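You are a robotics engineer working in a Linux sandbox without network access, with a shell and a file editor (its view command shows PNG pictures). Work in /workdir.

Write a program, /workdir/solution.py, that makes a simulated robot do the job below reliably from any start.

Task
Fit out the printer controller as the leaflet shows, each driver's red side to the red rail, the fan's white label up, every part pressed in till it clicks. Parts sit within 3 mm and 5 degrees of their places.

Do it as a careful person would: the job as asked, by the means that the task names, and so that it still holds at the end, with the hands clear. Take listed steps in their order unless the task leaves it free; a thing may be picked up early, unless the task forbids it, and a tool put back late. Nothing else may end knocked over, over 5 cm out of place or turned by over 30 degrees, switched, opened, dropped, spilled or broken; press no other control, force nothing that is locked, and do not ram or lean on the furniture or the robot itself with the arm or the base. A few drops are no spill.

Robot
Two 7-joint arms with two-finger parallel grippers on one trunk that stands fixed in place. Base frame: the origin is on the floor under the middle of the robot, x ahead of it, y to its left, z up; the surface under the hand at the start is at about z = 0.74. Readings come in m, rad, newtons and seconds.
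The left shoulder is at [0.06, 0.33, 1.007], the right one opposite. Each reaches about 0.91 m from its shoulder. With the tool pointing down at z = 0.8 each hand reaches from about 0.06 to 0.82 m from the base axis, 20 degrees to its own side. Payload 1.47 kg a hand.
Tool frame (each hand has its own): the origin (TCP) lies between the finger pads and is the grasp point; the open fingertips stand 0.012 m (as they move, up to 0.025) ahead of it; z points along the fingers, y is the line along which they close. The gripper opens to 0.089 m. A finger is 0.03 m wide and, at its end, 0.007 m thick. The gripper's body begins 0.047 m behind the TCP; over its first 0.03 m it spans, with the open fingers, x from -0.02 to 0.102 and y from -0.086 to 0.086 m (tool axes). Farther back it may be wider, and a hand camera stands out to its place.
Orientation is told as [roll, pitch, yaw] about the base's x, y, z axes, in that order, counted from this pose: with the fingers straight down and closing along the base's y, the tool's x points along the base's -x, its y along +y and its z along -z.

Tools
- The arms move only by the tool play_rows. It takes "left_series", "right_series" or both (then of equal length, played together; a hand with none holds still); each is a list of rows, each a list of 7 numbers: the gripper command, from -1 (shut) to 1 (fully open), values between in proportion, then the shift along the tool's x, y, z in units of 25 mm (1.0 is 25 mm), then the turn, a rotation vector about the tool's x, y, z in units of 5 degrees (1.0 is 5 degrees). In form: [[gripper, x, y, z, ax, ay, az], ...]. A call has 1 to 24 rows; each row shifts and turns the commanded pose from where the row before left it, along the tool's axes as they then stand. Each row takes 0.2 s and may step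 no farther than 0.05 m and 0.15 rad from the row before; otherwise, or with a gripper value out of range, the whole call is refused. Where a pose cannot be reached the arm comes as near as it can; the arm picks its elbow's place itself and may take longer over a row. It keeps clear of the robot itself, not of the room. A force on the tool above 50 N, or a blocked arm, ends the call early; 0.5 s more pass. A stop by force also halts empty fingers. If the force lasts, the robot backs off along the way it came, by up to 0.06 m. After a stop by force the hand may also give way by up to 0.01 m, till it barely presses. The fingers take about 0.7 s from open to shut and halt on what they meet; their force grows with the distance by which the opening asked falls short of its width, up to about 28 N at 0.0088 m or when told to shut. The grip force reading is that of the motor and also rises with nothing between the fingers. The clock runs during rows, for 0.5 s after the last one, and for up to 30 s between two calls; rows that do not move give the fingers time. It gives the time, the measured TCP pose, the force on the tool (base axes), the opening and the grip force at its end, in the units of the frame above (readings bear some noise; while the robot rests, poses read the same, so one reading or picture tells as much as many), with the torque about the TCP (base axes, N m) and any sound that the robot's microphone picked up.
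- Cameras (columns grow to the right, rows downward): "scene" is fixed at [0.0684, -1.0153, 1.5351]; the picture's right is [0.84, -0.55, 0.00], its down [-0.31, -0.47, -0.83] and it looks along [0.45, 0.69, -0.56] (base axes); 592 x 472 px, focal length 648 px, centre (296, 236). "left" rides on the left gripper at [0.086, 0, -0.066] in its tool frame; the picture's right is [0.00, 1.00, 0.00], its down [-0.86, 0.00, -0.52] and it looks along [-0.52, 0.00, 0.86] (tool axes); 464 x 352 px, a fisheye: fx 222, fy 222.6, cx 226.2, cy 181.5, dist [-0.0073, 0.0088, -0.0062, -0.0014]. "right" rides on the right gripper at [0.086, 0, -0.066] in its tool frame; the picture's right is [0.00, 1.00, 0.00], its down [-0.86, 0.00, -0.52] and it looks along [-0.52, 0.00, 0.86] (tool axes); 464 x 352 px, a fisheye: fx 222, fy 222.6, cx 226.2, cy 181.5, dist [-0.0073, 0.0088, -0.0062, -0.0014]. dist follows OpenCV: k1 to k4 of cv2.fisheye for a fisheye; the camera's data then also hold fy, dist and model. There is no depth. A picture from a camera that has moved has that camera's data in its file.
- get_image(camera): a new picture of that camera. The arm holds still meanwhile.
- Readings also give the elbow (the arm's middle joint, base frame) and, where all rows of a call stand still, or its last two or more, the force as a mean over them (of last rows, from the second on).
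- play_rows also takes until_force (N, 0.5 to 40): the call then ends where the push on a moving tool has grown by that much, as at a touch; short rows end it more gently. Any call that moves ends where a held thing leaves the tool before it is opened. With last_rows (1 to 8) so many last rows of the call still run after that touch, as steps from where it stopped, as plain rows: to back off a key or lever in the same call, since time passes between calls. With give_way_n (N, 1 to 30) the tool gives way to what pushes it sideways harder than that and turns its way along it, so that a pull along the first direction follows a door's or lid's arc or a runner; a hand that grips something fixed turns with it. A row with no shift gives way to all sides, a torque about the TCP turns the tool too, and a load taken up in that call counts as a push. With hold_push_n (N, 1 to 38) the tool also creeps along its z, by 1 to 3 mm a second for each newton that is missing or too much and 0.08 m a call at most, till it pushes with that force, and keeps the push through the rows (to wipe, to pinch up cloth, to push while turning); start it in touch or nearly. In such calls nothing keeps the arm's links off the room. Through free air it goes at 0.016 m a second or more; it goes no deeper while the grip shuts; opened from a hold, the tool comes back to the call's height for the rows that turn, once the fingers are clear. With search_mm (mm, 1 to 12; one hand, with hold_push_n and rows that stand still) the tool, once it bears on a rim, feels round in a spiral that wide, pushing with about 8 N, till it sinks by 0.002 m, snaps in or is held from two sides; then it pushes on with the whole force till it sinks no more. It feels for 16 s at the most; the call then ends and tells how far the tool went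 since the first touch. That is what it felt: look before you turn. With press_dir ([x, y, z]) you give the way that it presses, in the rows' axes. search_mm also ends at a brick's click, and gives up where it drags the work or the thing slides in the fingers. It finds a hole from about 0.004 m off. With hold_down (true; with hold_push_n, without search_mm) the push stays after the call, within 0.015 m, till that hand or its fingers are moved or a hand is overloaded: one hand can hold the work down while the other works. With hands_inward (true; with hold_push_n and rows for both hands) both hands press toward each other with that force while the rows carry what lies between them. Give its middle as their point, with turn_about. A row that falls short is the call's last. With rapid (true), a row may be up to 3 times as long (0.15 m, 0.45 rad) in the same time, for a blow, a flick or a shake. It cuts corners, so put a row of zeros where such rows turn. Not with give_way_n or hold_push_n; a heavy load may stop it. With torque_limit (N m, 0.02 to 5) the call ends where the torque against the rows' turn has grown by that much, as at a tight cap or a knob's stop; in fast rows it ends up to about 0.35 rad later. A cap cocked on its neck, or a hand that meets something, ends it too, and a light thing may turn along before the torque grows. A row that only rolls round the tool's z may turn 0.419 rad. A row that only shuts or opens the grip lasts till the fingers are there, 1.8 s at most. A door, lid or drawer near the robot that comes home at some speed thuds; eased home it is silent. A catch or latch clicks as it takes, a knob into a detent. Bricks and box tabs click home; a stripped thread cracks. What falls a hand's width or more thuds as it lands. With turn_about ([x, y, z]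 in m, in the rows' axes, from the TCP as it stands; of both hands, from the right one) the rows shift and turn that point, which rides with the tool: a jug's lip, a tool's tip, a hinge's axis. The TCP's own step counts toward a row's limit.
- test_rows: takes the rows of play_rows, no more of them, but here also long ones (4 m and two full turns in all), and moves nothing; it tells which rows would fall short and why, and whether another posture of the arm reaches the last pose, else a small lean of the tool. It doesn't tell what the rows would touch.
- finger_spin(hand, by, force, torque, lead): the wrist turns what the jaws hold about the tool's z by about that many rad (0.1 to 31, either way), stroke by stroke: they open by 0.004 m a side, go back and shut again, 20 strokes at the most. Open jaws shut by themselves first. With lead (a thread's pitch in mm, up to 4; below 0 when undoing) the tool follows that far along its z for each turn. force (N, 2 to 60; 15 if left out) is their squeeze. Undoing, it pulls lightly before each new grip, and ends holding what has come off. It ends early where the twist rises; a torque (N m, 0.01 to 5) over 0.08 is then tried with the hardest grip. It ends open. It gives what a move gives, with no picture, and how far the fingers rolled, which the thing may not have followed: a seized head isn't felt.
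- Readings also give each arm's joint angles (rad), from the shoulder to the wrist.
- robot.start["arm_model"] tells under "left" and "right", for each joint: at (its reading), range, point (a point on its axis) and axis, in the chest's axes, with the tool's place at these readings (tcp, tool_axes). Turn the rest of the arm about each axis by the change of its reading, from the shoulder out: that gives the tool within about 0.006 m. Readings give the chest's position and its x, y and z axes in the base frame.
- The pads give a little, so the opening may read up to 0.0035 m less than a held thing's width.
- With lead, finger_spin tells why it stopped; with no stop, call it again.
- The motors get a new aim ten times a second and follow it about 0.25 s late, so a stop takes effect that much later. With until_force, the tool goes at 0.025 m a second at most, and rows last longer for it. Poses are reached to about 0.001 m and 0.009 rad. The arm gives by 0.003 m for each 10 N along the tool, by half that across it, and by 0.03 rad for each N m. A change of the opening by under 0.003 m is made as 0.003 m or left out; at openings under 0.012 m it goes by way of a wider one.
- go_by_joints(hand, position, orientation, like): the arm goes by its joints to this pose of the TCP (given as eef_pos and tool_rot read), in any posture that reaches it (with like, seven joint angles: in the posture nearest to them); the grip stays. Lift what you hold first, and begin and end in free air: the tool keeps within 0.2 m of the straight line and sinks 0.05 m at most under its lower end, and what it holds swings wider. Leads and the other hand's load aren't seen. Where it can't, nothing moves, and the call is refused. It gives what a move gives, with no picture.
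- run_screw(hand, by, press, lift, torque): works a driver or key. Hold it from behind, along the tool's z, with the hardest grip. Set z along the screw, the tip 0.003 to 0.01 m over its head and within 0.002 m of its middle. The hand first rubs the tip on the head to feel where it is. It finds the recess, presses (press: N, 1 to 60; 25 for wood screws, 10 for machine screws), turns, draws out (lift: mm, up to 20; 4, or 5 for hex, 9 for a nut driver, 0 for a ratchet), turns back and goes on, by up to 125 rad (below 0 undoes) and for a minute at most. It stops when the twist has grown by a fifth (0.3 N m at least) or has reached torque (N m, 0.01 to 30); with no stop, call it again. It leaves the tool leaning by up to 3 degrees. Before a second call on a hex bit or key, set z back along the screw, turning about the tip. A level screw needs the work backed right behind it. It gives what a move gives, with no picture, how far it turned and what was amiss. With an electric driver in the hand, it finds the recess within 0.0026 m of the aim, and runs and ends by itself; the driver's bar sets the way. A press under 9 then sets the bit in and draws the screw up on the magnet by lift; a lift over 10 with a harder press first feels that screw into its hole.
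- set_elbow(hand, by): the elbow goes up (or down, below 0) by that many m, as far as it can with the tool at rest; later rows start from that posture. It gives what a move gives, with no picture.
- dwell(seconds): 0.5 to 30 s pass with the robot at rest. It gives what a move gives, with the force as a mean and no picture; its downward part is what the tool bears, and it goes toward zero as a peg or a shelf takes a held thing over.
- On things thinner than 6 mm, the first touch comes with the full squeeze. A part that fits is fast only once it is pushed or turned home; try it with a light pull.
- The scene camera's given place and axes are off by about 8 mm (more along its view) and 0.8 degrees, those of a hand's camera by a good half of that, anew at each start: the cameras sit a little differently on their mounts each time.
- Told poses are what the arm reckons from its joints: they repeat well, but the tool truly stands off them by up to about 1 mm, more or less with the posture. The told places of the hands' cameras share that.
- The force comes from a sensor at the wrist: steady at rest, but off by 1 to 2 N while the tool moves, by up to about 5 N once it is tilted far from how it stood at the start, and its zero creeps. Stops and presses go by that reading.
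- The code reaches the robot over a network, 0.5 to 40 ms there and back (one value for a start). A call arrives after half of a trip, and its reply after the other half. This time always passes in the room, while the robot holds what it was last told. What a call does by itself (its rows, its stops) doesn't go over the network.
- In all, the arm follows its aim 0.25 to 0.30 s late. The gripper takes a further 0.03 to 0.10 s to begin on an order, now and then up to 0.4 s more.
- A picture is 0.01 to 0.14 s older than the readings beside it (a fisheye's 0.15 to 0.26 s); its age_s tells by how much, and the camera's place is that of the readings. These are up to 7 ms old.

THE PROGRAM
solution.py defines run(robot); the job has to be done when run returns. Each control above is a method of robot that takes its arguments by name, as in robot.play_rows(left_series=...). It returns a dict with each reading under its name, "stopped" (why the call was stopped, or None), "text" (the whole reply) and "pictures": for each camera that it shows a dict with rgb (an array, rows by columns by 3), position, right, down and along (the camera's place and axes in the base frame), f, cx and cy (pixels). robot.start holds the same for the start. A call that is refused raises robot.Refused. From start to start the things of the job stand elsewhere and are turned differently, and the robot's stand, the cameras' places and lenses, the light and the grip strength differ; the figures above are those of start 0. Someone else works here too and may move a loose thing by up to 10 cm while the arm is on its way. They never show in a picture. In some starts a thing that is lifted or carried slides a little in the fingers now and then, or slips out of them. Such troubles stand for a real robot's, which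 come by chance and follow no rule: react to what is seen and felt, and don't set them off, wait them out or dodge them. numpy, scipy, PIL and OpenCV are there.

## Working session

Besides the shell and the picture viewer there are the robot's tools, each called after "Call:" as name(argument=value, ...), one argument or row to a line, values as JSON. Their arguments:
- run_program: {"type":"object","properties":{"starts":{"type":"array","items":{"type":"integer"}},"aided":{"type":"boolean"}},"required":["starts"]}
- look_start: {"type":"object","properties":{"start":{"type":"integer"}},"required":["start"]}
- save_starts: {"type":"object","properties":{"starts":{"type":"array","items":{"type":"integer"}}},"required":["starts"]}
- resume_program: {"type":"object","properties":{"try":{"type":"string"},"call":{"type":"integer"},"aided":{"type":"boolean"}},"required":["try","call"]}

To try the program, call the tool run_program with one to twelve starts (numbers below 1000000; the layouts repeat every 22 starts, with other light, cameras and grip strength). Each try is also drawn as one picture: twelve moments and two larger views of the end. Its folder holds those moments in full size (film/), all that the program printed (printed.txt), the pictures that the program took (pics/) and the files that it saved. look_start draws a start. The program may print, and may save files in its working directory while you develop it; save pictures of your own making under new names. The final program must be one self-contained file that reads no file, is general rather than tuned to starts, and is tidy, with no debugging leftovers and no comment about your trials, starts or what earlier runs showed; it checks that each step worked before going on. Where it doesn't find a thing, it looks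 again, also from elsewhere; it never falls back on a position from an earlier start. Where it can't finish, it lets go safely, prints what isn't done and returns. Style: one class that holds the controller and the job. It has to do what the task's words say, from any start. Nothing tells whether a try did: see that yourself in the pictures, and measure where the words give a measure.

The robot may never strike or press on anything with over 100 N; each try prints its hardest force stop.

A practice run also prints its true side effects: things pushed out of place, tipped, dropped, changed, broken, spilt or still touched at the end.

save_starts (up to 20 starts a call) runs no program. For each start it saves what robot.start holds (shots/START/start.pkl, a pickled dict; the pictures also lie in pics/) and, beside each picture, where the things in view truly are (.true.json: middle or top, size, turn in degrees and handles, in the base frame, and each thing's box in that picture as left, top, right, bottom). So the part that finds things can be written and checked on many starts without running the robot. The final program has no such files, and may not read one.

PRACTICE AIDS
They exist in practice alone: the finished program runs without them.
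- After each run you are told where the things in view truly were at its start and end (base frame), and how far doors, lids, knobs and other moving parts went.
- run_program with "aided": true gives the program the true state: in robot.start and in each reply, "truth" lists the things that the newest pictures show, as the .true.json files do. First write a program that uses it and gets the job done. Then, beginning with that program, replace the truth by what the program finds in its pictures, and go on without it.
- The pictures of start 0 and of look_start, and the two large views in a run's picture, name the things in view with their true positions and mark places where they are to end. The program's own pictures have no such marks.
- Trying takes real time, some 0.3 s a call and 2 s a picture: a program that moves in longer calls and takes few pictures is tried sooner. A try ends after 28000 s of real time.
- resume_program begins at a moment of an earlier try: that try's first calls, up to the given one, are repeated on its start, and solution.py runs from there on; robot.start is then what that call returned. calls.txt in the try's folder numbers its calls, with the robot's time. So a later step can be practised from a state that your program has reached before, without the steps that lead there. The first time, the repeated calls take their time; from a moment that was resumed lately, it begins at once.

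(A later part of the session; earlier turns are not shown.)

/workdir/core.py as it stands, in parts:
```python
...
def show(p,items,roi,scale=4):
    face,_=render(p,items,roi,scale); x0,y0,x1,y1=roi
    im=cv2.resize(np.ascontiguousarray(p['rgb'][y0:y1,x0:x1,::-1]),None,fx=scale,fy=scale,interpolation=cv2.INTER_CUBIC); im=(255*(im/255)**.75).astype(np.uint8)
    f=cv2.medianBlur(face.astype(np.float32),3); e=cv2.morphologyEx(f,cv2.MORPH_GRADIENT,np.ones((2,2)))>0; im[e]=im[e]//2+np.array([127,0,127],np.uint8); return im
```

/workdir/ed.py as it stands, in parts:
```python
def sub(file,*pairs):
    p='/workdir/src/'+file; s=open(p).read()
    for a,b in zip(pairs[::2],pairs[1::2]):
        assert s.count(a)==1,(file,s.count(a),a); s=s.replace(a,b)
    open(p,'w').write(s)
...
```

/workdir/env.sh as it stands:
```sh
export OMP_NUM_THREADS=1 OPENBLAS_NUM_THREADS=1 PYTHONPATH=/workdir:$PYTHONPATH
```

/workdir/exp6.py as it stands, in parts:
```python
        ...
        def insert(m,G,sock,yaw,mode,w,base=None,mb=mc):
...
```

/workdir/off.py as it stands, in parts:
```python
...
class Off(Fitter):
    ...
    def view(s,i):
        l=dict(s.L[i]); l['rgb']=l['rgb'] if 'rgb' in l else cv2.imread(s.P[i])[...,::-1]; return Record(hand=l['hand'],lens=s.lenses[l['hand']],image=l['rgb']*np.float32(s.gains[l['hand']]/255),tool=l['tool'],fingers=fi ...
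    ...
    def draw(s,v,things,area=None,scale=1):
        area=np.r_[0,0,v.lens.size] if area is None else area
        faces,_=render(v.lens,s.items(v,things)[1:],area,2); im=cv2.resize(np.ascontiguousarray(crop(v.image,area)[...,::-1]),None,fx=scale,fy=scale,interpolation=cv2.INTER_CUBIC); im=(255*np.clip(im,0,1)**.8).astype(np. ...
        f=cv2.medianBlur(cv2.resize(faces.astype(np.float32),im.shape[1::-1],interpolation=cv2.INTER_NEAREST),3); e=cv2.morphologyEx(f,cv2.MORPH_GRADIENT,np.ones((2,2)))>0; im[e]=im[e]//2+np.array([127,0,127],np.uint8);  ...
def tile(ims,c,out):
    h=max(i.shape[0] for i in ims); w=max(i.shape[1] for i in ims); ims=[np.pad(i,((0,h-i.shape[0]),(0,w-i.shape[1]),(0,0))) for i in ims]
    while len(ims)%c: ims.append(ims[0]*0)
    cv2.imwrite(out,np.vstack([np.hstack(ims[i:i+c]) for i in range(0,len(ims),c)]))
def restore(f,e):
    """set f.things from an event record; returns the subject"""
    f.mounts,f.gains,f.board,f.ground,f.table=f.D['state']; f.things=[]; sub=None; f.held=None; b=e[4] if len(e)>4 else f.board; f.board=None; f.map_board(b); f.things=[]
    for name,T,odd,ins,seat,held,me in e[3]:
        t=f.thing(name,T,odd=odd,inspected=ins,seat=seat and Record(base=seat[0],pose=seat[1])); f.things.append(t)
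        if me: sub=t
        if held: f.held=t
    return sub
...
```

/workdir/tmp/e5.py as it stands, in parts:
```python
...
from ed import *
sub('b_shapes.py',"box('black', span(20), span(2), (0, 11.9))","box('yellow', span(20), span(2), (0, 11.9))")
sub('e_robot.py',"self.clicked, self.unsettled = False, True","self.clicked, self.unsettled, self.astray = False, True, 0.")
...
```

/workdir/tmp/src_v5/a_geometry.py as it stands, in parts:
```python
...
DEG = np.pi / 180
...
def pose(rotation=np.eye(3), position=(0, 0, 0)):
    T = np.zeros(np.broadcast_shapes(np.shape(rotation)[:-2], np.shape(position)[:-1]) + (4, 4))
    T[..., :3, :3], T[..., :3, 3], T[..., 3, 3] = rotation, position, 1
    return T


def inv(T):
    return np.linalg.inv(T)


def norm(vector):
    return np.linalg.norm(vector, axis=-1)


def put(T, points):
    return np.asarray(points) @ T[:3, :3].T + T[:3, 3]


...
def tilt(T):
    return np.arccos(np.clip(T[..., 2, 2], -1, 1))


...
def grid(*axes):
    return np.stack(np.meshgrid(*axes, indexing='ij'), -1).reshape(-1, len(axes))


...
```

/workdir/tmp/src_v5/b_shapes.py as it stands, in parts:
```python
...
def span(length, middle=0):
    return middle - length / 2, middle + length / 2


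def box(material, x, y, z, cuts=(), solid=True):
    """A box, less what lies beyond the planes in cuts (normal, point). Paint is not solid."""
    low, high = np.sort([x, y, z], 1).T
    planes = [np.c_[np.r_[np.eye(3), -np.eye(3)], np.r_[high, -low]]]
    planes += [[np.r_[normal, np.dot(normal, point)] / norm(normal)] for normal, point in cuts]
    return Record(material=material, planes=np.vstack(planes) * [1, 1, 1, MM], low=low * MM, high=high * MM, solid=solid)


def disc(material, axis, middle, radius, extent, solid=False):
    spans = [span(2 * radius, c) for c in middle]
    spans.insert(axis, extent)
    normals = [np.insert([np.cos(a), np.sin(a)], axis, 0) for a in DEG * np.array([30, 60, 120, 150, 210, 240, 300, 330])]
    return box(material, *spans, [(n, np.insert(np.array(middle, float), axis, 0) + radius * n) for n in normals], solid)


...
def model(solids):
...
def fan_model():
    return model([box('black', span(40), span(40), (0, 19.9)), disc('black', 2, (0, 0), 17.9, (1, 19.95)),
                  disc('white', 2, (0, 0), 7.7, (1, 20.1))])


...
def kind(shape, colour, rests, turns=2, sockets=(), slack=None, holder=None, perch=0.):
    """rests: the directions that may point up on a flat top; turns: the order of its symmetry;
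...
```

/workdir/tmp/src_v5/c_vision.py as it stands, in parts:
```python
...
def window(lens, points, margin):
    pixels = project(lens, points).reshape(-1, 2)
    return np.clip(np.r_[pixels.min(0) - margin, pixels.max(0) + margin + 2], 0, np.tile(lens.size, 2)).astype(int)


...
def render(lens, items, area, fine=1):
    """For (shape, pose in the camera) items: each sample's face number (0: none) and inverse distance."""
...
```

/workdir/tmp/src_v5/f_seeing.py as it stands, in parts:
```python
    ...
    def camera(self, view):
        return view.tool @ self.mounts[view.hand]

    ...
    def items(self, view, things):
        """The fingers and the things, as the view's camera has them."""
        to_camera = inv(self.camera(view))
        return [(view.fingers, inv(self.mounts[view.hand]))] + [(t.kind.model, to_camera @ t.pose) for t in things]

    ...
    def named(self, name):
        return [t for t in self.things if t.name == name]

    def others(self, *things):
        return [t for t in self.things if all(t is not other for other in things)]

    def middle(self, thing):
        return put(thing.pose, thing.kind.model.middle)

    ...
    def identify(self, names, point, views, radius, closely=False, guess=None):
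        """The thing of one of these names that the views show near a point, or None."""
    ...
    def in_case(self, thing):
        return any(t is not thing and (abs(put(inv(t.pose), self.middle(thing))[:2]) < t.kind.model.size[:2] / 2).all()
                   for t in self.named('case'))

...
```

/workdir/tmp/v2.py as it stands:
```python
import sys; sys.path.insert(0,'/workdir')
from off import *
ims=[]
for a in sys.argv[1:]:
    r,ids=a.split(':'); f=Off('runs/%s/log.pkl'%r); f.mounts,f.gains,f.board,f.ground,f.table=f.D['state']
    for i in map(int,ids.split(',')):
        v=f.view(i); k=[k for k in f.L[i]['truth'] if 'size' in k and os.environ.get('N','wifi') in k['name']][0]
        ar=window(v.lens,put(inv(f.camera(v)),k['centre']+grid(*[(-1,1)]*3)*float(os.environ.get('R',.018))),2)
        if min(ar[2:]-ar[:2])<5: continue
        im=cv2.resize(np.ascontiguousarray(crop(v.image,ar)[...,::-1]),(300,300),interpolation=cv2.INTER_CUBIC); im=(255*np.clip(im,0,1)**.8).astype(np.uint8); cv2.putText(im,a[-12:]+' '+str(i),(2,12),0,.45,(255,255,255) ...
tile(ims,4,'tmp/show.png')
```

```bash
cd /workdir; . ./env.sh; grep -h 'inspect fan\|set down fan' runs/022_start3{11,26}/log.txt | cut -c1-150 | head -60
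```

```text
[1298/195] inspect fan@[ 702 -125  762] t0 s1.6 TRUE[-0.5  0.8 -0.4] t0 | 0:t0:c35 o-226:t0:c36 -1754:t179:c17 -2579:t0:c4 -2644:t0:c6
[1325/199] inspect fan(odd)@[555 -68 817] t12 s0.8 TRUE[-0.8  0.6 -0.6] t13 | o0:t12:c52 o-345:t9:c41 -734:t0:c29 o-1747:t6:c18 o-1773:t13
[1333/201] inspect fan(odd)@[555 -68 817] t12 s0.8 TRUE[-0.7  0.6 -0.6] t13 | o0:t12:c53 o-370:t11:c42 o-580:t7:c38 -758:t0:c30 -1140:t0:c
[1354/203]   set down fan@[372 241 750] t0 s1.9 TRUE[-0.3  0.1 -0.2] t0 ok [ 0.7  0.1 -0.1] 0:t0:c30 -1706:t179:c30 -2896:t0:c30 -3271:t89:c30 -4208:t
[1386/208] inspect fan@[ 595 -191  762] t179 s2.1 TRUE[-0.4  0.7 -0.3] t180 | 0:t179:c42 -224:t0:c51 o-1235:t172:c30 -2638:t90:c2 o-2777:t
[1416/211] inspect fan@[371 241 760] t89 s1.1 TRUE[-0.9  0.3 -0.1] t90 | 0:t89:c60 -470:t89:c42 o-572:t90:c51 o-2201:t95:c11 -2377:t8
[1450/214] inspect fan@[ 371 -239  750] t0 s2.3 TRUE[-0.1  0.2 -0.2] t0 | 0:t0:c47 o-428:t0:c47 -1475:t179:c26 o-2423:t1:c13 -2601:t0:
[1478/218] inspect fan@[ 555 -178  762] t0 s1.8 TRUE[-0.5  0.7 -0.3] t180 | 0:t0:c38 o-315:t0:c38 -604:t179:c23 o-2788:t167:c-6 o-2911:t
[1512/221]   set down fan@[ 371 -238  750] t0 s1.6  ok [-0.4  0.7 -0.7] 0:t0:c30 -957:t179:c30 -2367:t89:c30 -2718:t179:c30 -3043:t89:c30
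[1557/228]   set down fan@[ 372 -239  750] t179 s2.7  UNSURE [ 1.4  0.5 -0.3] 0:t179:c30 -151:t0:c30 -1510:t90:c30 -2214:t89:c30 -2792:t179:c30
[1578/234] inspect fan@[ 372 -239  750] t0 s2.4  | 0:t0:c55 -22:t179:c39 o-411:t0:c55 o-452:t179:c40 o-3261:t15
[1612/237]   set down fan@[ 371 -240  750] t0 s1.1 TRUE[-0.   0.  -0.1] t180 ok [-0.  -1.  -0.5] 0:t0:c30 -2082:t0:c30 -2093:t179:c30 -2956:t89:c30 -3
[1657/244]   set down fan@[ 372 -239  750] t0 s1.6  ok [ 0.9 -0.4 -0.6] 0:t0:c30 -1118:t179:c30 -2153:t0:c30 -2830:t179:c30 -2902:t89:c30
[1704/251]   set down fan@[370 241 750] t0 s1.2  ok [-0.6 -0.5 -0.5] 0:t0:c30 -1733:t179:c30 -2027:t0:c30 -3175:t89:c30 -3336:t89:c30
[1753/258]   set down fan@[ 372 -239  750] t0 s1.8 TRUE[-0.2  0.1 -0.1] t180 ok [ 0.8  0.1 -0.3] 0:t0:c30 -676:t179:c30 -2008:t90:c30 -2060:t0:c30 -25
[1799/265]   set down fan@[ 372 -239  750] t0 s1.0 TRUE[-0.   0.1 -0.1] t180 ok [ 1.   0.1 -0.4] 0:t0:c30 -2215:t0:c30 -2309:t179:c30 -3200:t90:c30 -3
[1844/272]   set down fan@[ 371 -239  750] t0 s2.0  ok [-0.1 -0.1 -0.6] 0:t0:c30 -355:t179:c30 -1682:t90:c30 -2479:t179:c30 -2511:t90:c30
[1891/279]   set down fan@[ 371 -239  750] t0 s1.7 TRUE[-0.8  0.4 -0.1] t180 ok [ 0.2  0.4 -0.8] 0:t0:c30 -933:t179:c30 -2273:t90:c30 -3021:t89:c30 -3
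[1936/286]   set down fan@[ 372 -238  750] t0 s1.6 TRUE[-0.3  0.8 -0.1] t180 ok [ 0.7  0.8 -0.6] 0:t0:c30 -1119:t179:c30 -2413:t90:c30 -2584:t179:c30 
[1981/293]   set down fan@[ 371 -239  750] t0 s1.6  ok [-0.1  0.3 -0.8] 0:t0:c30 -1014:t179:c30 -2517:t90:c30 -2795:t179:c30 -3024:t89:c30
[2026/300]   set down fan@[ 370 -239  750] t0 s1.6  ok [-1.4  0.2 -1.1] 0:t0:c30 -868:t179:c30 -2333:t90:c30 -2667:t179:c30 -2938:t89:c30
[1462/218] inspect fan@[ 832 -225  762] t0 s1.6 TRUE[-0.5  0.   0.4] t0 | 0:t0:c45 o-298:t0:c44 -1942:t179:c22 o-2016:t7:c14 -2108:t0:
[1483/220]   set down fan@[ 476 -284  750] t0 s2.5 TRUE[-0.4  0.4 -0.1] t0 ok [-0.4  0.4 -0.1] 0:t0:c30 -1460:t179:c30 -3176:t0:c30 -4395:t179:c30 -46
[1509/224] inspect fan@[559 -94 808] t90 s1.2 TRUE[-0.2 -0.2  1. ] t90 | 0:t90:c47 o-154:t91:c49 -439:t90:c30 o-909:t93:c26 o-1379:t9
[1517/226] inspect fan@[559 -94 808] t90 s0.6 TRUE[-0.5  0.   0.6] t90 | 0:t90:c46 o-769:t89:c25 o-861:t114:c39 -1089:t89:c21 -1217:t
[1547/229] inspect fan@[476 242 750] t0 s2.1 TRUE[-0.8 -0.4 -0.1] t0 | 0:t0:c52 o-389:t0:c52 -2042:t179:c29 o-2327:t179:c29 -2846:t
[1581/233] inspect fan@[367  46 750] t0 s2.2 TRUE[-0.4 -0.   0.2] t0 | 0:t0:c41 o-400:t0:c41 -2123:t179:c14 -2203:t0:c16 o-2205:t11
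[1608/237] inspect fan(odd)@[556 -92 804] t163 s1.0 TRUE[-2.3  0.8 -2.4] t80 | o0:t163:c42 o-83:t155:c42 -212:t179:c35 o-269:t130:c27 -425:
[1619/239] inspect fan@[558 -94 798] t179 s1.0 TRUE[-0.  -1.5 -7.9] t80 | 0:t179:c26 o-50:t166:c39 o-71:t163:c34 -198:t179:c23 o-332:t
[1645/242] inspect fan(odd)@[555 -92 809] t150 s1.0 TRUE[2.1 2.4 3.4] t89 | o0:t150:c39 o-12:t141:c31 -176:t179:c23 -244:t90:c34 -270:t8
[1653/244] inspect fan(odd)@[552 -95 804] t164 s0.9 TRUE[-1.  -0.6 -2.1] t89 | o0:t164:c31 -32:t179:c22 o-39:t163:c33 -40:t179:c24 o-122:t1
[1682/247] inspect fan@[ 468 -262  760] t89 s2.3 TRUE[ 0.4 -0.1  0.1] t90 | 0:t89:c45 -191:t89:c48 o-339:t89:c45 o-617:t90:c48 -2475:t89
[1712/252] inspect fan@[ 517 -293  760] t90 s2.6 TRUE[-0.5  0.7  0.2] t90 | 0:t90:c57 -75:t89:c56 o-594:t90:c45 o-783:t87:c45 o-1814:t90
[1741/256] inspect fan@[ 476 -284  750] t0 s2.1 TRUE[ 0.2 -0.1  0.2] t180 | 0:t0:c37 -22:t179:c14 o-1050:t161:c10 o-1312:t166:c4 o-2449:
[1774/259]   set down fan@[ 476 -283  750] t179 s2.9 TRUE[-1.   0.7 -0.1] t180 UNSURE [ 0.   0.7 -0.5] 0:t179:c30 -99:t0:c30 -1790:t90:c30 -2365:t89:c
[1793/265] inspect fan@[ 477 -284  750] t0 s2.2 TRUE[-0.5  0.3  0.1] t180 | 0:t0:c44 -78:t179:c30 o-959:t170:c19 o-2217:t147:c-9 -2634:t
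[1827/268]   set down fan@[ 476 -284  750] t0 s1.9  ok [ 0.3  0.  -0.2] 0:t0:c30 -1258:t179:c30 -2415:t90:c30 -3024:t179:c30 -3400:t89:c30
[1872/275]   set down fan@[ 476 -284  750] t179 s2.8 TRUE[-0.8 -0.9 -0.1] t180 UNSURE [ 0.2  0.1 -0.4] 0:t179:c30 -230:t0:c30 -1518:t90:c30 -2551:t179
[1892/281] inspect fan@[ 476 -283  750] t0 s2.1 TRUE[-0.6 -0.3 -0. ] t180 | 0:t0:c51 -33:t179:c28 o-478:t178:c28 o-2066:t144:c-9 -2288:t
[1935/287] inspect fan@[ 505 -225  750] t0 s1.8 TRUE[-0.1 -0.1 -0. ] t180 | 0:t0:c25 -570:t179:c2 -1071:t179:c-4 o-1447:t161:c-3 o-1502:
[1987/294]   set down fan@[ 476 -284  750] t0 s1.5  ok [-0.2  0.1 -0.6] 0:t0:c30 -1721:t179:c30 -2207:t0:c30 -2693:t89:c30 -3186:t179:c30
[2032/301]   set down fan@[ 477 -284  750] t0 s2.1 TRUE[-0.1  0.5 -0.1] t180 ok [ 0.9  0.5 -0.4] 0:t0:c30 -347:t179:c30 -1615:t90:c30 -2470:t179:c30 -
[2083/308]   set down fan@[ 476 -284  750] t0 s2.2 TRUE[ 0.1  1.1 -0.1] t180 ok [ 0.1  0.1 -0.3] 0:t0:c30 -429:t179:c30 -1575:t90:c30 -2154:t179:c30 -
[2134/315]   set down fan@[ 476 -298  750] t0 s1.9 TRUE[-0.5 -0.4 -0.1] t180 ok [-0.5  0.6 -0.2] 0:t0:c30 -1078:t179:c30 -2196:t90:c30 -3148:t179:c30 
[2179/322]   set down fan@[ 477 -299  750] t0 s1.6  ok [ 0.7  0.5 -0.6] 0:t0:c30 -2067:t179:c30 -2159:t0:c30 -2819:t89:c30 -3179:t179:c30
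```

```bash
cd /workdir; . ./env.sh; N=fan R=.028 python tmp/v2.py 022_start311:193,194,206,207,209,210,216,217 022_start326:254,255,224,225 022_start316:264,265,266,267
```

```text
(no output)
```

View /workdir/tmp/show.png

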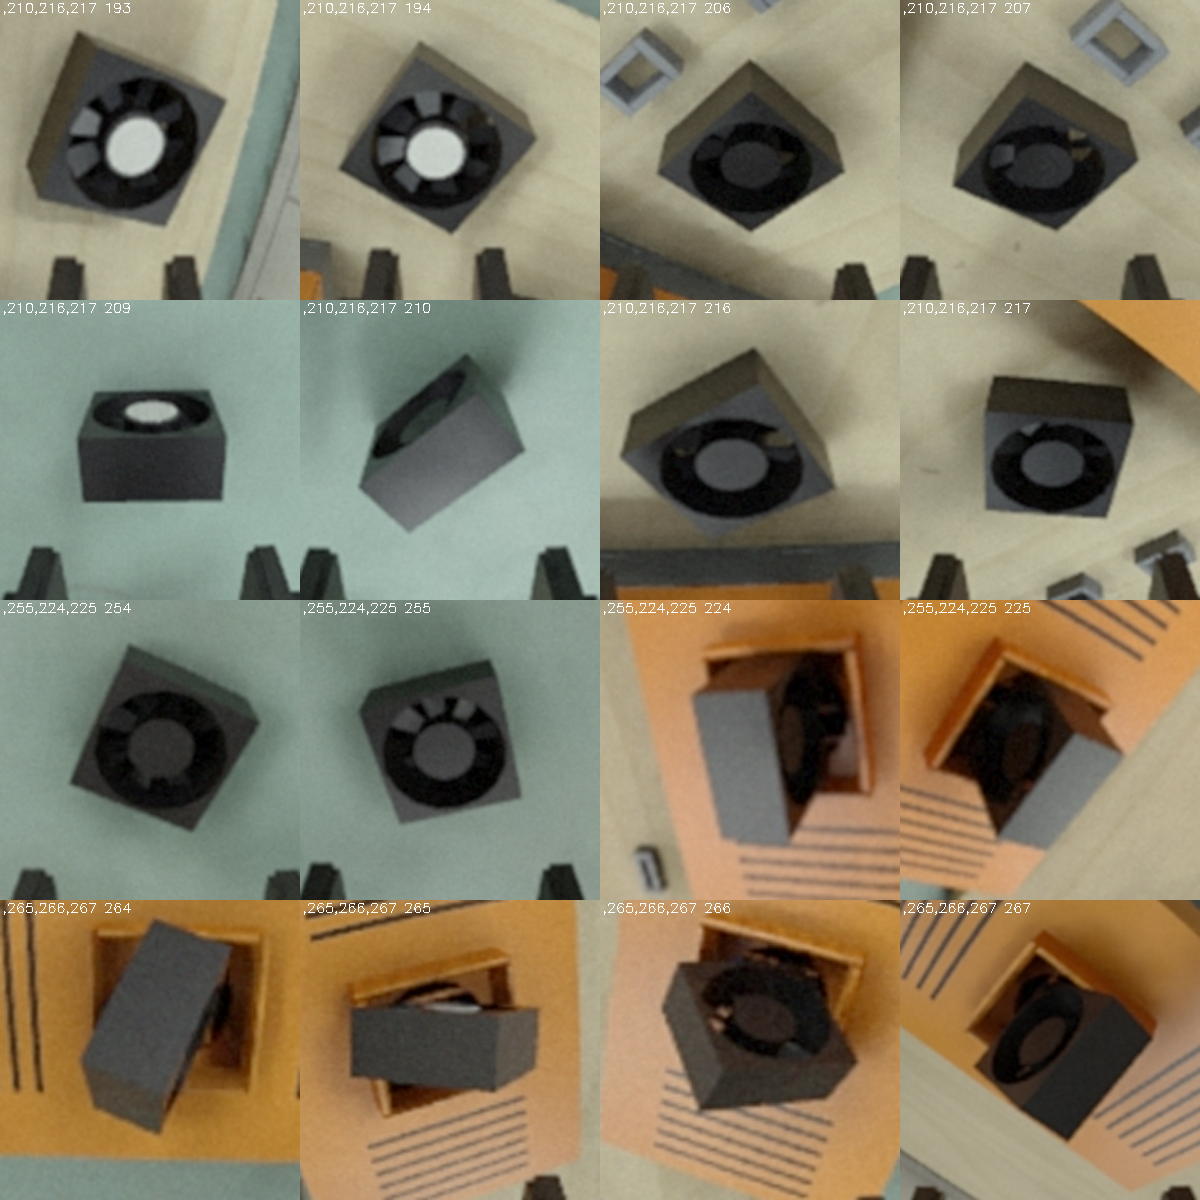

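```bash
cd /workdir; . ./env.sh; python - <<'E'
from ed import *
sub('b_shapes.py','''disc('black', 2, (0, 0), 17.9, (1, 19.95)),
                  disc('white', 2, (0, 0), 7.7, (1, 20.1))])''','''disc('black', 2, (0, 0), 17.9, (-.05, 19.95)),
                  disc('black', 2, (0, 0), 8.7, (-.1, 20)), disc('white', 2, (0, 0), 7.7, (1, 20.1))])''')
E
cat > tmp/tfan.py <<'E'
import sys; sys.path.insert(0,'/workdir')
from off import *
NAME=os.environ.get('N','fan')
for a in sys.argv[1:]:
    f=Off('runs/%s/log.pkl'%a); fin=[]
    f.note=lambda w,*k: fin.__setitem__(slice(None),k[0]) if w=='finalists' else None
    n=0; last=None
    for e in f.D['ev']:
        if e[0]!='inspect': continue
        t=restore(f,e)
        if t is None or t.name!=NAME: continue
        nv=4 if last and e[2]-last==2 else 2; last=e[2]
        views=[f.view(i) for i in range(e[2]-nv,e[2])]; tr=[k for i in range(e[2]-4,min(e[2]+2,len(f.L))) for k in f.L[i]['truth'] if 'size' in k and NAME.split()[0] in k['name'] and norm(k['centre']-f.middle(t))<.02]
        if not tr: continue
        k=min(tr,key=lambda k:norm(k['centre']-f.middle(t))); 
        oldbad=norm(f.middle(t)-k['centre'])>.003 or abs(tilt(t.pose)/DEG-k['tilt'])>7
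        if not oldbad and k['tilt'] in(0,90) and not os.environ.get('ALL'): continue
        f.things=f.others(t); t0=time.time(); n+=1
        r=f.identify([NAME],f.middle(t),views,max(.009,.3*t.kind.model.size[0]),True,None)
        bad=r is None or norm(f.middle(r)-k['centre'])>.003 or abs(tilt(r.pose)/DEG-k['tilt'])>7
        if bad: print(a[-3:],e[2],nv,'old e%.0f t%d/%d'%(norm(f.middle(t)-k['centre'])*1e3,tilt(t.pose)/DEG,k['tilt']),'new',r and 'e%.0f t%d s%.1f c%.2f'%(norm(f.middle(r)-k['centre'])*1e3,tilt(r.pose)/DEG,r.sureness,r.clarity),' '.join('%s%d:t%d:c%d'%('o'*t.odd,t.merit-max(k.merit for k in fin),tilt(t.pose)/DEG,100*t.clarity) for t in sorted(fin,key=lambda t:-t.merit)[:6]),'%.0fs'%(time.time()-t0),flush=True)
    print(a,n,'checked')
E
timeout 570 ./two.sh tmp/tfan.py $(ls runs | grep '^022_')
```

```text
022_start308 0 checked
309 230 2 old e3 t136/53 new e3 t148 s1.4 c0.30 o0:t148:c29 o-235:t137:c24 o-544:t26:c23 o-811:t49:c24 -857:t179:c17 o-1033:t161:c18 5s
309 232 4 old e3 t38/53 new e4 t151 s1.1 c0.28 o0:t151:c27 o-214:t27:c22 o-283:t137:c23 -677:t179:c25 o-833:t159:c21 -893:t0:c27 9s
309 241 2 old e8 t179/90 new e9 t179 s0.8 c0.31 0:t179:c30 -290:t0:c26 o-375:t98:c32 -394:t179:c15 o-463:t168:c19 o-572:t98:c29 4s
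309 243 4 old e3 t164/90 new e7 t179 s0.9 c0.18 0:t179:c17 o-114:t157:c18 -162:t90:c19 o-174:t160:c15 -175:t179:c21 o-199:t141:c15 10s
309 251 2 old e2 t148/90 new e3 t147 s1.0 c0.29 o0:t147:c28 o-149:t159:c18 -299:t90:c22 -307:t179:c20 -379:t89:c22 -541:t0:c19 5s
309 253 4 old e1 t148/84 new e8 t179 s0.9 c0.19 0:t179:c18 o-24:t164:c19 -47:t179:c21 o-67:t147:c29 -242:t90:c24 o-276:t157:c17 9s
022_start309 6 checked
310 203 2 old e8 t179/90 new e7 t179 s0.5 c0.24 0:t179:c24 o-74:t162:c29 o-168:t167:c28 -172:t179:c21 o-227:t99:c26 o-400:t95:c20 5s
310 205 4 old e6 t179/90 new e6 t179 s0.7 c0.19 0:t179:c19 o-194:t167:c27 o-212:t166:c25 -242:t179:c12 o-262:t158:c25 o-264:t150:c19 9s
310 214 2 old e2 t158/93 new e3 t161 s0.9 c0.26 o0:t161:c26 o-22:t161:c26 -30:t179:c26 o-66:t144:c25 o-145:t158:c24 -153:t90:c26 5s
310 216 4 old e1 t154/93 new e2 t158 s0.9 c0.24 o0:t158:c24 -26:t179:c19 o-84:t161:c24 o-183:t163:c18 o-186:t151:c22 -198:t179:c23 9s
310 219 2 old e2 t42/74 new e2 t40 s1.5 c0.18 o0:t40:c17 o-126:t139:c15 -155:t179:c14 o-216:t157:c13 o-235:t169:c15 o-470:t56:c9 4s
310 221 4 old e2 t42/74 new e2 t159 s1.0 c0.17 o0:t159:c17 o-79:t74:c15 o-94:t162:c16 -184:t179:c6 -190:t179:c18 o-367:t117:c13 9s
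310 224 2 old e8 t66/74 new e8 t66 s0.9 c0.16 o0:t66:c16 -6:t179:c12 o-94:t114:c19 o-175:t118:c22 -275:t90:c14 -288:t179:c9 4s
310 226 4 old e7 t64/74 new e9 t179 s0.6 c0.18 0:t179:c18 o-188:t169:c11 -215:t179:c11 o-370:t154:c12 -485:t90:c14 -490:t90:c18 9s
022_start310 10 checked
022_start311 4 checked
312 175 2 old e2 t0/8 new e2 t0 s1.1 c0.39 0:t0:c38 o-36:t8:c45 o-247:t5:c38 o-877:t11:c27 -940:t179:c34 o-1016:t5:c25 5s
312 177 4 old e2 t0/8 new e2 t0 s1.2 c0.39 o0:t8:c44 o-179:t8:c41 -242:t0:c38 o-970:t6:c30 -1029:t179:c34 o-1421:t5:c27 10s
022_start312 4 checked
022_start314 0 checked
316 266 2 old e11 t111/106 new e7 t115 s0.3 c0.23 o0:t115:c23 o-33:t68:c34 o-346:t74:c18 o-388:t108:c19 -571:t89:c11 -601:t90:c11 3s
316 268 4 old e2 t154/106 new e1 t151 s0.9 c0.27 o0:t151:c27 -430:t179:c20 o-456:t100:c29 o-529:t167:c24 o-590:t111:c20 -755:t179:c15 9s
316 271 2 old e7 t127/106 new e11 t128 s0.7 c0.26 o0:t128:c26 o-48:t129:c21 o-198:t161:c22 o-200:t110:c20 o-230:t167:c19 -285:t89:c21 4s
316 273 4 old e1 t165/106 new e5 t131 s0.9 c0.23 o0:t131:c22 -96:t179:c32 o-233:t167:c20 -298:t179:c17 -311:t0:c32 o-406:t159:c22 9s
316 276 2 old e7 t112/109 new e7 t112 s0.5 c0.26 o0:t112:c26 o-139:t67:c34 o-156:t77:c36 o-360:t106:c31 o-437:t63:c17 -656:t90:c12 3s
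316 278 4 old e6 t113/109 new e8 t179 s0.7 c0.18 0:t179:c17 o-61:t169:c22 o-166:t153:c21 o-178:t117:c20 -404:t179:c15 o-480:t111:c17 9s
022_start316 9 checked
318 292 2 old e1 t150/85 new e2 t179 s1.2 c0.21 0:t179:c21 o-1:t157:c24 -155:t89:c25 o-222:t128:c27 o-263:t156:c17 -358:t90:c26 5s
318 303 2 old e9 t179/84 new e9 t179 s1.0 c0.22 0:t179:c22 o-261:t148:c24 -418:t0:c22 o-425:t171:c19 o-555:t158:c17 -606:t179:c12 5s
318 305 4 old e2 t179/84 new e1 t179 s1.0 c0.16 0:t179:c16 o-73:t157:c18 o-95:t146:c20 o-222:t173:c18 -257:t89:c18 o-412:t148:c15 10s
318 316 4 old e1 t42/58 new e2 t36 s1.4 c0.13 o0:t36:c13 o-67:t35:c15 o-362:t143:c11 o-524:t52:c17 -541:t179:c13 -562:t179:c17 9s
022_start318 6 checked
022_start319 0 checked
022_start320 0 checked
022_start322 0 checked
326 237 2 old e3 t163/80 new e2 t171 s1.0 c0.39 o0:t171:c38 o-174:t81:c35 -196:t89:c30 -235:t179:c30 -265:t90:c30 -368:t90:c24 4s
326 239 4 old e8 t179/80 new e2 t164 s0.9 c0.36 o0:t164:c36 o-21:t161:c44 -153:t179:c29 o-268:t160:c23 -337:t179:c22 -381:t89:c19 9s
326 242 2 old e5 t150/80 new e5 t149 s1.1 c0.34 o0:t149:c34 -34:t179:c29 -248:t90:c24 o-286:t169:c29 o-309:t162:c31 o-344:t140:c21 5s
326 244 4 old e2 t164/89 new e8 t179 s1.0 c0.26 0:t179:c25 o-156:t171:c25 o-178:t154:c30 -317:t179:c18 -323:t89:c21 -349:t0:c25 9s
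022_start326 8 checked
```

```bash
cd /workdir; . ./env.sh; python - <<'E'
from ed import *
sub('b_shapes.py',"model([box('black', span(40), span(40), (0, 19.9))","model([box('grey', span(40), span(40), (0, 19.9))")
E
timeout 570 ./two.sh tmp/tfan.py 022_start3{09,10,16,18,26,12} | cut -c1-130
```

```text
309 230 2 old e3 t136/53 new e3 t36 s1.0 c0.23 o0:t36:c23 o-70:t137:c24 -543:t179:c17 o-618:t167:c13 o-759:t148:c17 -818:t0:c11 5s
309 232 4 old e3 t38/53 new e4 t38 s1.1 c0.32 o0:t38:c32 o-382:t151:c27 -1217:t179:c25 o-1257:t127:c18 o-1349:t132:c18 o-1352:t16:
309 241 2 old e8 t179/90 new e9 t179 s0.6 c0.23 0:t179:c23 o-86:t170:c20 o-147:t100:c26 -165:t0:c29 -293:t179:c15 -546:t0:c15 5s
309 243 4 old e3 t164/90 new e7 t179 s0.7 c0.18 0:t179:c17 -22:t179:c27 o-65:t165:c17 -76:t90:c19 o-194:t172:c18 -226:t89:c18 10s
309 251 2 old e2 t148/90 new e3 t147 s0.7 c0.29 o0:t147:c28 -92:t90:c22 -127:t89:c21 -168:t89:c22 o-205:t98:c18 -232:t179:c15 5s
309 253 4 old e1 t148/84 new e8 t179 s0.6 c0.19 0:t179:c18 -10:t179:c17 o-63:t171:c23 -115:t0:c19 o-154:t163:c16 o-167:t168:c18 9s
022_start309 6 checked
310 203 2 old e8 t179/90 new e5 t91 s0.9 c0.27 o0:t91:c27 o-3:t90:c26 o-121:t98:c25 -129:t90:c19 o-143:t100:c18 -283:t89:c19 3s
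310 205 4 old e6 t179/90 new e6 t179 s0.4 c0.19 0:t179:c19 o-34:t158:c26 o-82:t168:c26 o-97:t101:c21 o-98:t80:c20 -159:t89:c17 7s
310 214 2 old e2 t158/93 new e4 t90 s1.1 c0.22 0:t90:c22 -94:t89:c21 o-157:t92:c25 o-299:t99:c21 -323:t89:c18 o-351:t94:c27 4s
310 216 4 old e1 t154/93 new e7 t179 s0.7 c0.24 0:t179:c23 o-103:t171:c24 -132:t179:c21 -376:t89:c19 o-388:t161:c24 -466:t90:c19 7
310 219 2 old e2 t42/74 new e2 t156 s1.1 c0.19 o0:t156:c18 o-86:t56:c9 o-211:t124:c12 o-271:t58:c12 -330:t179:c15 o-691:t98:c9 3s
310 224 2 old e8 t66/74 new e9 t105 s0.9 c0.20 o0:t105:c20 o-32:t68:c22 -179:t179:c12 o-281:t70:c24 -474:t90:c17 o-495:t87:c26 3s
310 226 4 old e7 t64/74 new e9 t54 s0.5 c0.16 o0:t54:c15 o-30:t73:c18 o-65:t108:c22 -191:t89:c19 -208:t179:c14 -248:t90:c19 7s
022_start310 10 checked
316 266 2 old e11 t111/106 new e9 t103 s0.4 c0.30 o0:t103:c30 o-22:t68:c30 o-109:t79:c26 -223:t89:c28 o-263:t65:c16 -388:t90:c22 3
316 268 4 old e2 t154/106 new e3 t150 s0.7 c0.30 o0:t150:c29 o-152:t129:c25 o-377:t152:c25 o-394:t111:c20 -476:t179:c20 -736:t179:
316 271 2 old e7 t127/106 new e6 t61 s1.0 c0.25 o0:t61:c25 o-18:t119:c21 o-58:t128:c21 o-200:t124:c17 -293:t89:c19 o-332:t106:c21 
316 273 4 old e1 t165/106 new e5 t131 s0.9 c0.23 o0:t131:c22 -247:t179:c32 o-447:t167:c20 -486:t0:c32 -512:t179:c17 o-592:t127:c22
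316 276 2 old e7 t112/109 new e9 t68 s0.3 c0.36 o0:t68:c36 o-211:t102:c26 -246:t90:c28 -272:t89:c29 o-287:t76:c31 o-467:t97:c25 2s
316 278 4 old e6 t113/109 new e4 t169 s0.5 c0.22 o0:t169:c22 o-39:t117:c20 -58:t179:c20 -89:t179:c20 o-141:t102:c24 o-141:t119:c23
022_start316 9 checked
318 292 2 old e1 t150/85 new e2 t152 s1.0 c0.26 o0:t152:c26 o-101:t159:c22 -230:t179:c18 -247:t89:c25 o-420:t166:c19 o-443:t128:c2
318 303 2 old e9 t179/84 new e9 t179 s0.6 c0.22 0:t179:c22 o-397:t171:c19 -409:t0:c22 -415:t179:c12 o-470:t129:c18 o-482:t150:c15 
318 305 4 old e2 t179/84 new e1 t157 s0.7 c0.20 o0:t157:c19 o-27:t163:c24 o-36:t146:c23 o-68:t169:c22 -112:t89:c21 -197:t179:c21 1
318 314 2 old e2 t40/58 new e2 t44 s1.6 c0.23 o0:t44:c22 o-82:t41:c17 o-1444:t163:c7 -1524:t0:c2 -1671:t179:c12 o-1724:t151:c10 5s
318 316 4 old e1 t42/58 new e2 t36 s1.2 c0.13 o0:t36:c13 o-116:t35:c15 o-358:t148:c16 o-624:t61:c16 -626:t179:c17 o-677:t172:c18 1
022_start318 6 checked
326 237 2 old e3 t163/80 new e7 t90 s0.9 c0.40 o0:t90:c40 -229:t179:c25 o-239:t157:c23 -253:t179:c30 -339:t89:c29 o-352:t164:c26 4
326 239 4 old e8 t179/80 new e8 t179 s0.6 c0.25 0:t179:c24 o-102:t167:c38 -153:t179:c21 -292:t89:c24 -351:t90:c24 o-404:t96:c29 7s
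326 242 2 old e5 t150/80 new e11 t179 s0.9 c0.29 0:t179:c28 o-148:t94:c32 o-163:t99:c29 -168:t89:c23 o-170:t167:c20 -191:t90:c23 3
326 244 4 old e2 t164/89 new e8 t179 s0.7 c0.26 0:t179:c25 -78:t179:c19 -84:t89:c21 -188:t90:c21 o-201:t171:c25 o-202:t93:c24 7s
022_start326 8 checked
312 175 2 old e2 t0/8 new e2 t0 s1.2 c0.39 0:t0:c38 o-11:t8:c45 o-220:t8:c40 -920:t179:c34 o-1077:t5:c25 -1225:t0:c26 4s
312 177 4 old e2 t0/8 new e2 t0 s1.1 c0.39 o0:t8:c44 o-206:t6:c41 -296:t0:c39 o-315:t7:c39 o-1013:t6:c30 -1085:t179:c34 7s
022_start312 4 checked
```

```bash
cd /workdir; . ./env.sh; cat > tmp/fcol.py <<'E'
import sys; sys.path.insert(0,'/workdir')
from off import *
for a in sorted(glob.glob('runs/022_*')):
    f=Off(a+'/log.pkl'); out={}
    for e in f.D['ev']:
        if e[0]!='inspect': continue
        t=restore(f,e)
        if t is None or t.name!='fan' or t.odd or f.in_case(t): continue
        for i in (e[2]-2,e[2]-1):
            v=f.view(i); faces,_=render(v.lens,f.items(v,[t])[1:],np.r_[0,0,v.lens.size])
            for k in range(1,7):
                m=cv2.erode(np.uint8(faces==k),np.ones((3,3)))>0
                if m.sum()>30: out.setdefault('up' if (t.pose[:3,:3]@t.kind.model.planes[k-1,:3])[2]>.7 else 'side',[]).append(np.median(v.image[m],0))
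    print(a[-3:],*['%s %s %s'%(k,np.median(c,0),np.percentile(np.array(c)[:,1],[0,25,75,100])) for k,c in sorted(out.items())])
E
python tmp/fcol.py
```

```text
308 side [0.13 0.16 0.13] [0.08 0.11 0.25 0.25] up [0.24 0.24 0.23] [0.18 0.22 0.3  0.49]
309 side [0.11 0.11 0.1 ] [0.04 0.09 0.19 0.29] up [0.17 0.17 0.17] [0.1  0.13 0.25 0.31]
310 side [0.14 0.16 0.13] [0.06 0.12 0.18 0.33] up [0.16 0.16 0.14] [0.09 0.12 0.18 0.42]
311 side [0.17 0.18 0.14] [0.09 0.14 0.21 0.29] up [0.16 0.17 0.16] [0.12 0.13 0.2  0.31]
312 side [0.26 0.22 0.13] [0.12 0.17 0.25 0.27] up [0.22 0.21 0.19] [0.17 0.19 0.23 0.25]
314 side [0.18 0.16 0.1 ] [0.09 0.1  0.16 0.23] up [0.2  0.2  0.19] [0.12 0.16 0.29 0.47]
316 side [0.14 0.16 0.13] [0.07 0.11 0.2  0.25] up [0.2  0.21 0.2 ] [0.08 0.14 0.24 0.34]
318 side [0.16 0.17 0.15] [0.12 0.13 0.26 0.29] up [0.17 0.16 0.16] [0.15 0.15 0.17 0.22]
319 side [0.12 0.15 0.12] [0.06 0.12 0.19 0.3 ] up [0.19 0.18 0.17] [0.07 0.16 0.22 0.26]
320 side [0.23 0.2  0.11] [0.06 0.16 0.23 0.3 ] up [0.18 0.17 0.13] [0.07 0.13 0.2  0.23]
322 side [0.27 0.24 0.17] [0.09 0.17 0.25 0.25] up [0.25 0.26 0.24] [0.19 0.22 0.29 0.32]
326 side [0.12 0.15 0.13] [0.04 0.1  0.18 0.43] up [0.17 0.17 0.16] [0.1  0.12 0.2  0.31]
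```

```bash
cd /workdir; . ./env.sh; cat > tmp/vfan.py <<'E'
import sys; sys.path.insert(0,'/workdir')
from off import *
ims=[]
for a in sys.argv[1:]:
    r,pic,nv=a.split(':'); pic=int(pic); nv=int(nv); f=Off('runs/%s/log.pkl'%r); fin=[]
    f.note=lambda w,*k: fin.__setitem__(slice(None),k[0]) if w=='finalists' else None
    e=[e for e in f.D['ev'] if e[0]=='inspect' and e[2]==pic][0]; t=restore(f,e); f.things=f.others(t)
    views=[f.view(i) for i in range(pic-nv,pic)]; k=[k for i in range(pic-4,pic+2) for k in f.L[i]['truth'] if 'size' in k and t.name in k['name']][-1]
    f.identify([t.name],f.middle(t),views,max(.009,.3*t.kind.model.size[0]),True,None)
    best=max(fin,key=lambda t:t.merit); true=min(fin,key=lambda t:norm(f.middle(t)-k['centre'])*1e3+abs(tilt(t.pose)/DEG-k['tilt'])/3)
    for c in (best,true):
        print(a,'e',(f.middle(c)-k['centre'])*1e3,'t%d/%d score %d merit %d cl %.2f'%(tilt(c.pose)/DEG,k['tilt'],c.score,c.merit,c.clarity))
        for v in views[-2:]:
            ar=window(v.lens,put(inv(f.camera(v)),k['centre']+grid(*[(-1,1)]*3)*.025),2); ims.append(cv2.resize(f.draw(v,[c]+f.named('lid'),ar,3),(300,300)))
tile(ims,4,'tmp/show.png')
E
python tmp/vfan.py 022_start309:243:4 022_start326:239:4 022_start318:305:4 022_start316:268:4
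```

```text
022_start309:243:4 e [-0.7   0.44 -6.88] t179/90 score 1145 merit -7724 cl 0.18
022_start309:243:4 e [-0.81  0.38  1.8 ] t89/90 score 1073 merit -8244 cl 0.17
022_start326:239:4 e [ 4.59 -0.56 -7.81] t179/89 score 1112 merit -6070 cl 0.25
022_start326:239:4 e [6.32 0.03 2.03] t89/89 score 1078 merit -6363 cl 0.24
022_start318:305:4 e [ 186.97 -264.91   57.13] t157/90 score 1309 merit -8785 cl 0.20
022_start318:305:4 e [ 186.74 -264.03   59.39] t90/90 score 1148 merit -9135 cl 0.24
022_start316:268:4 e [-2.28 -1.22  1.54] t150/106 score 1347 merit -7359 cl 0.30
022_start316:268:4 e [-1.81 -2.63  4.23] t111/106 score 1514 merit -7753 cl 0.20
```

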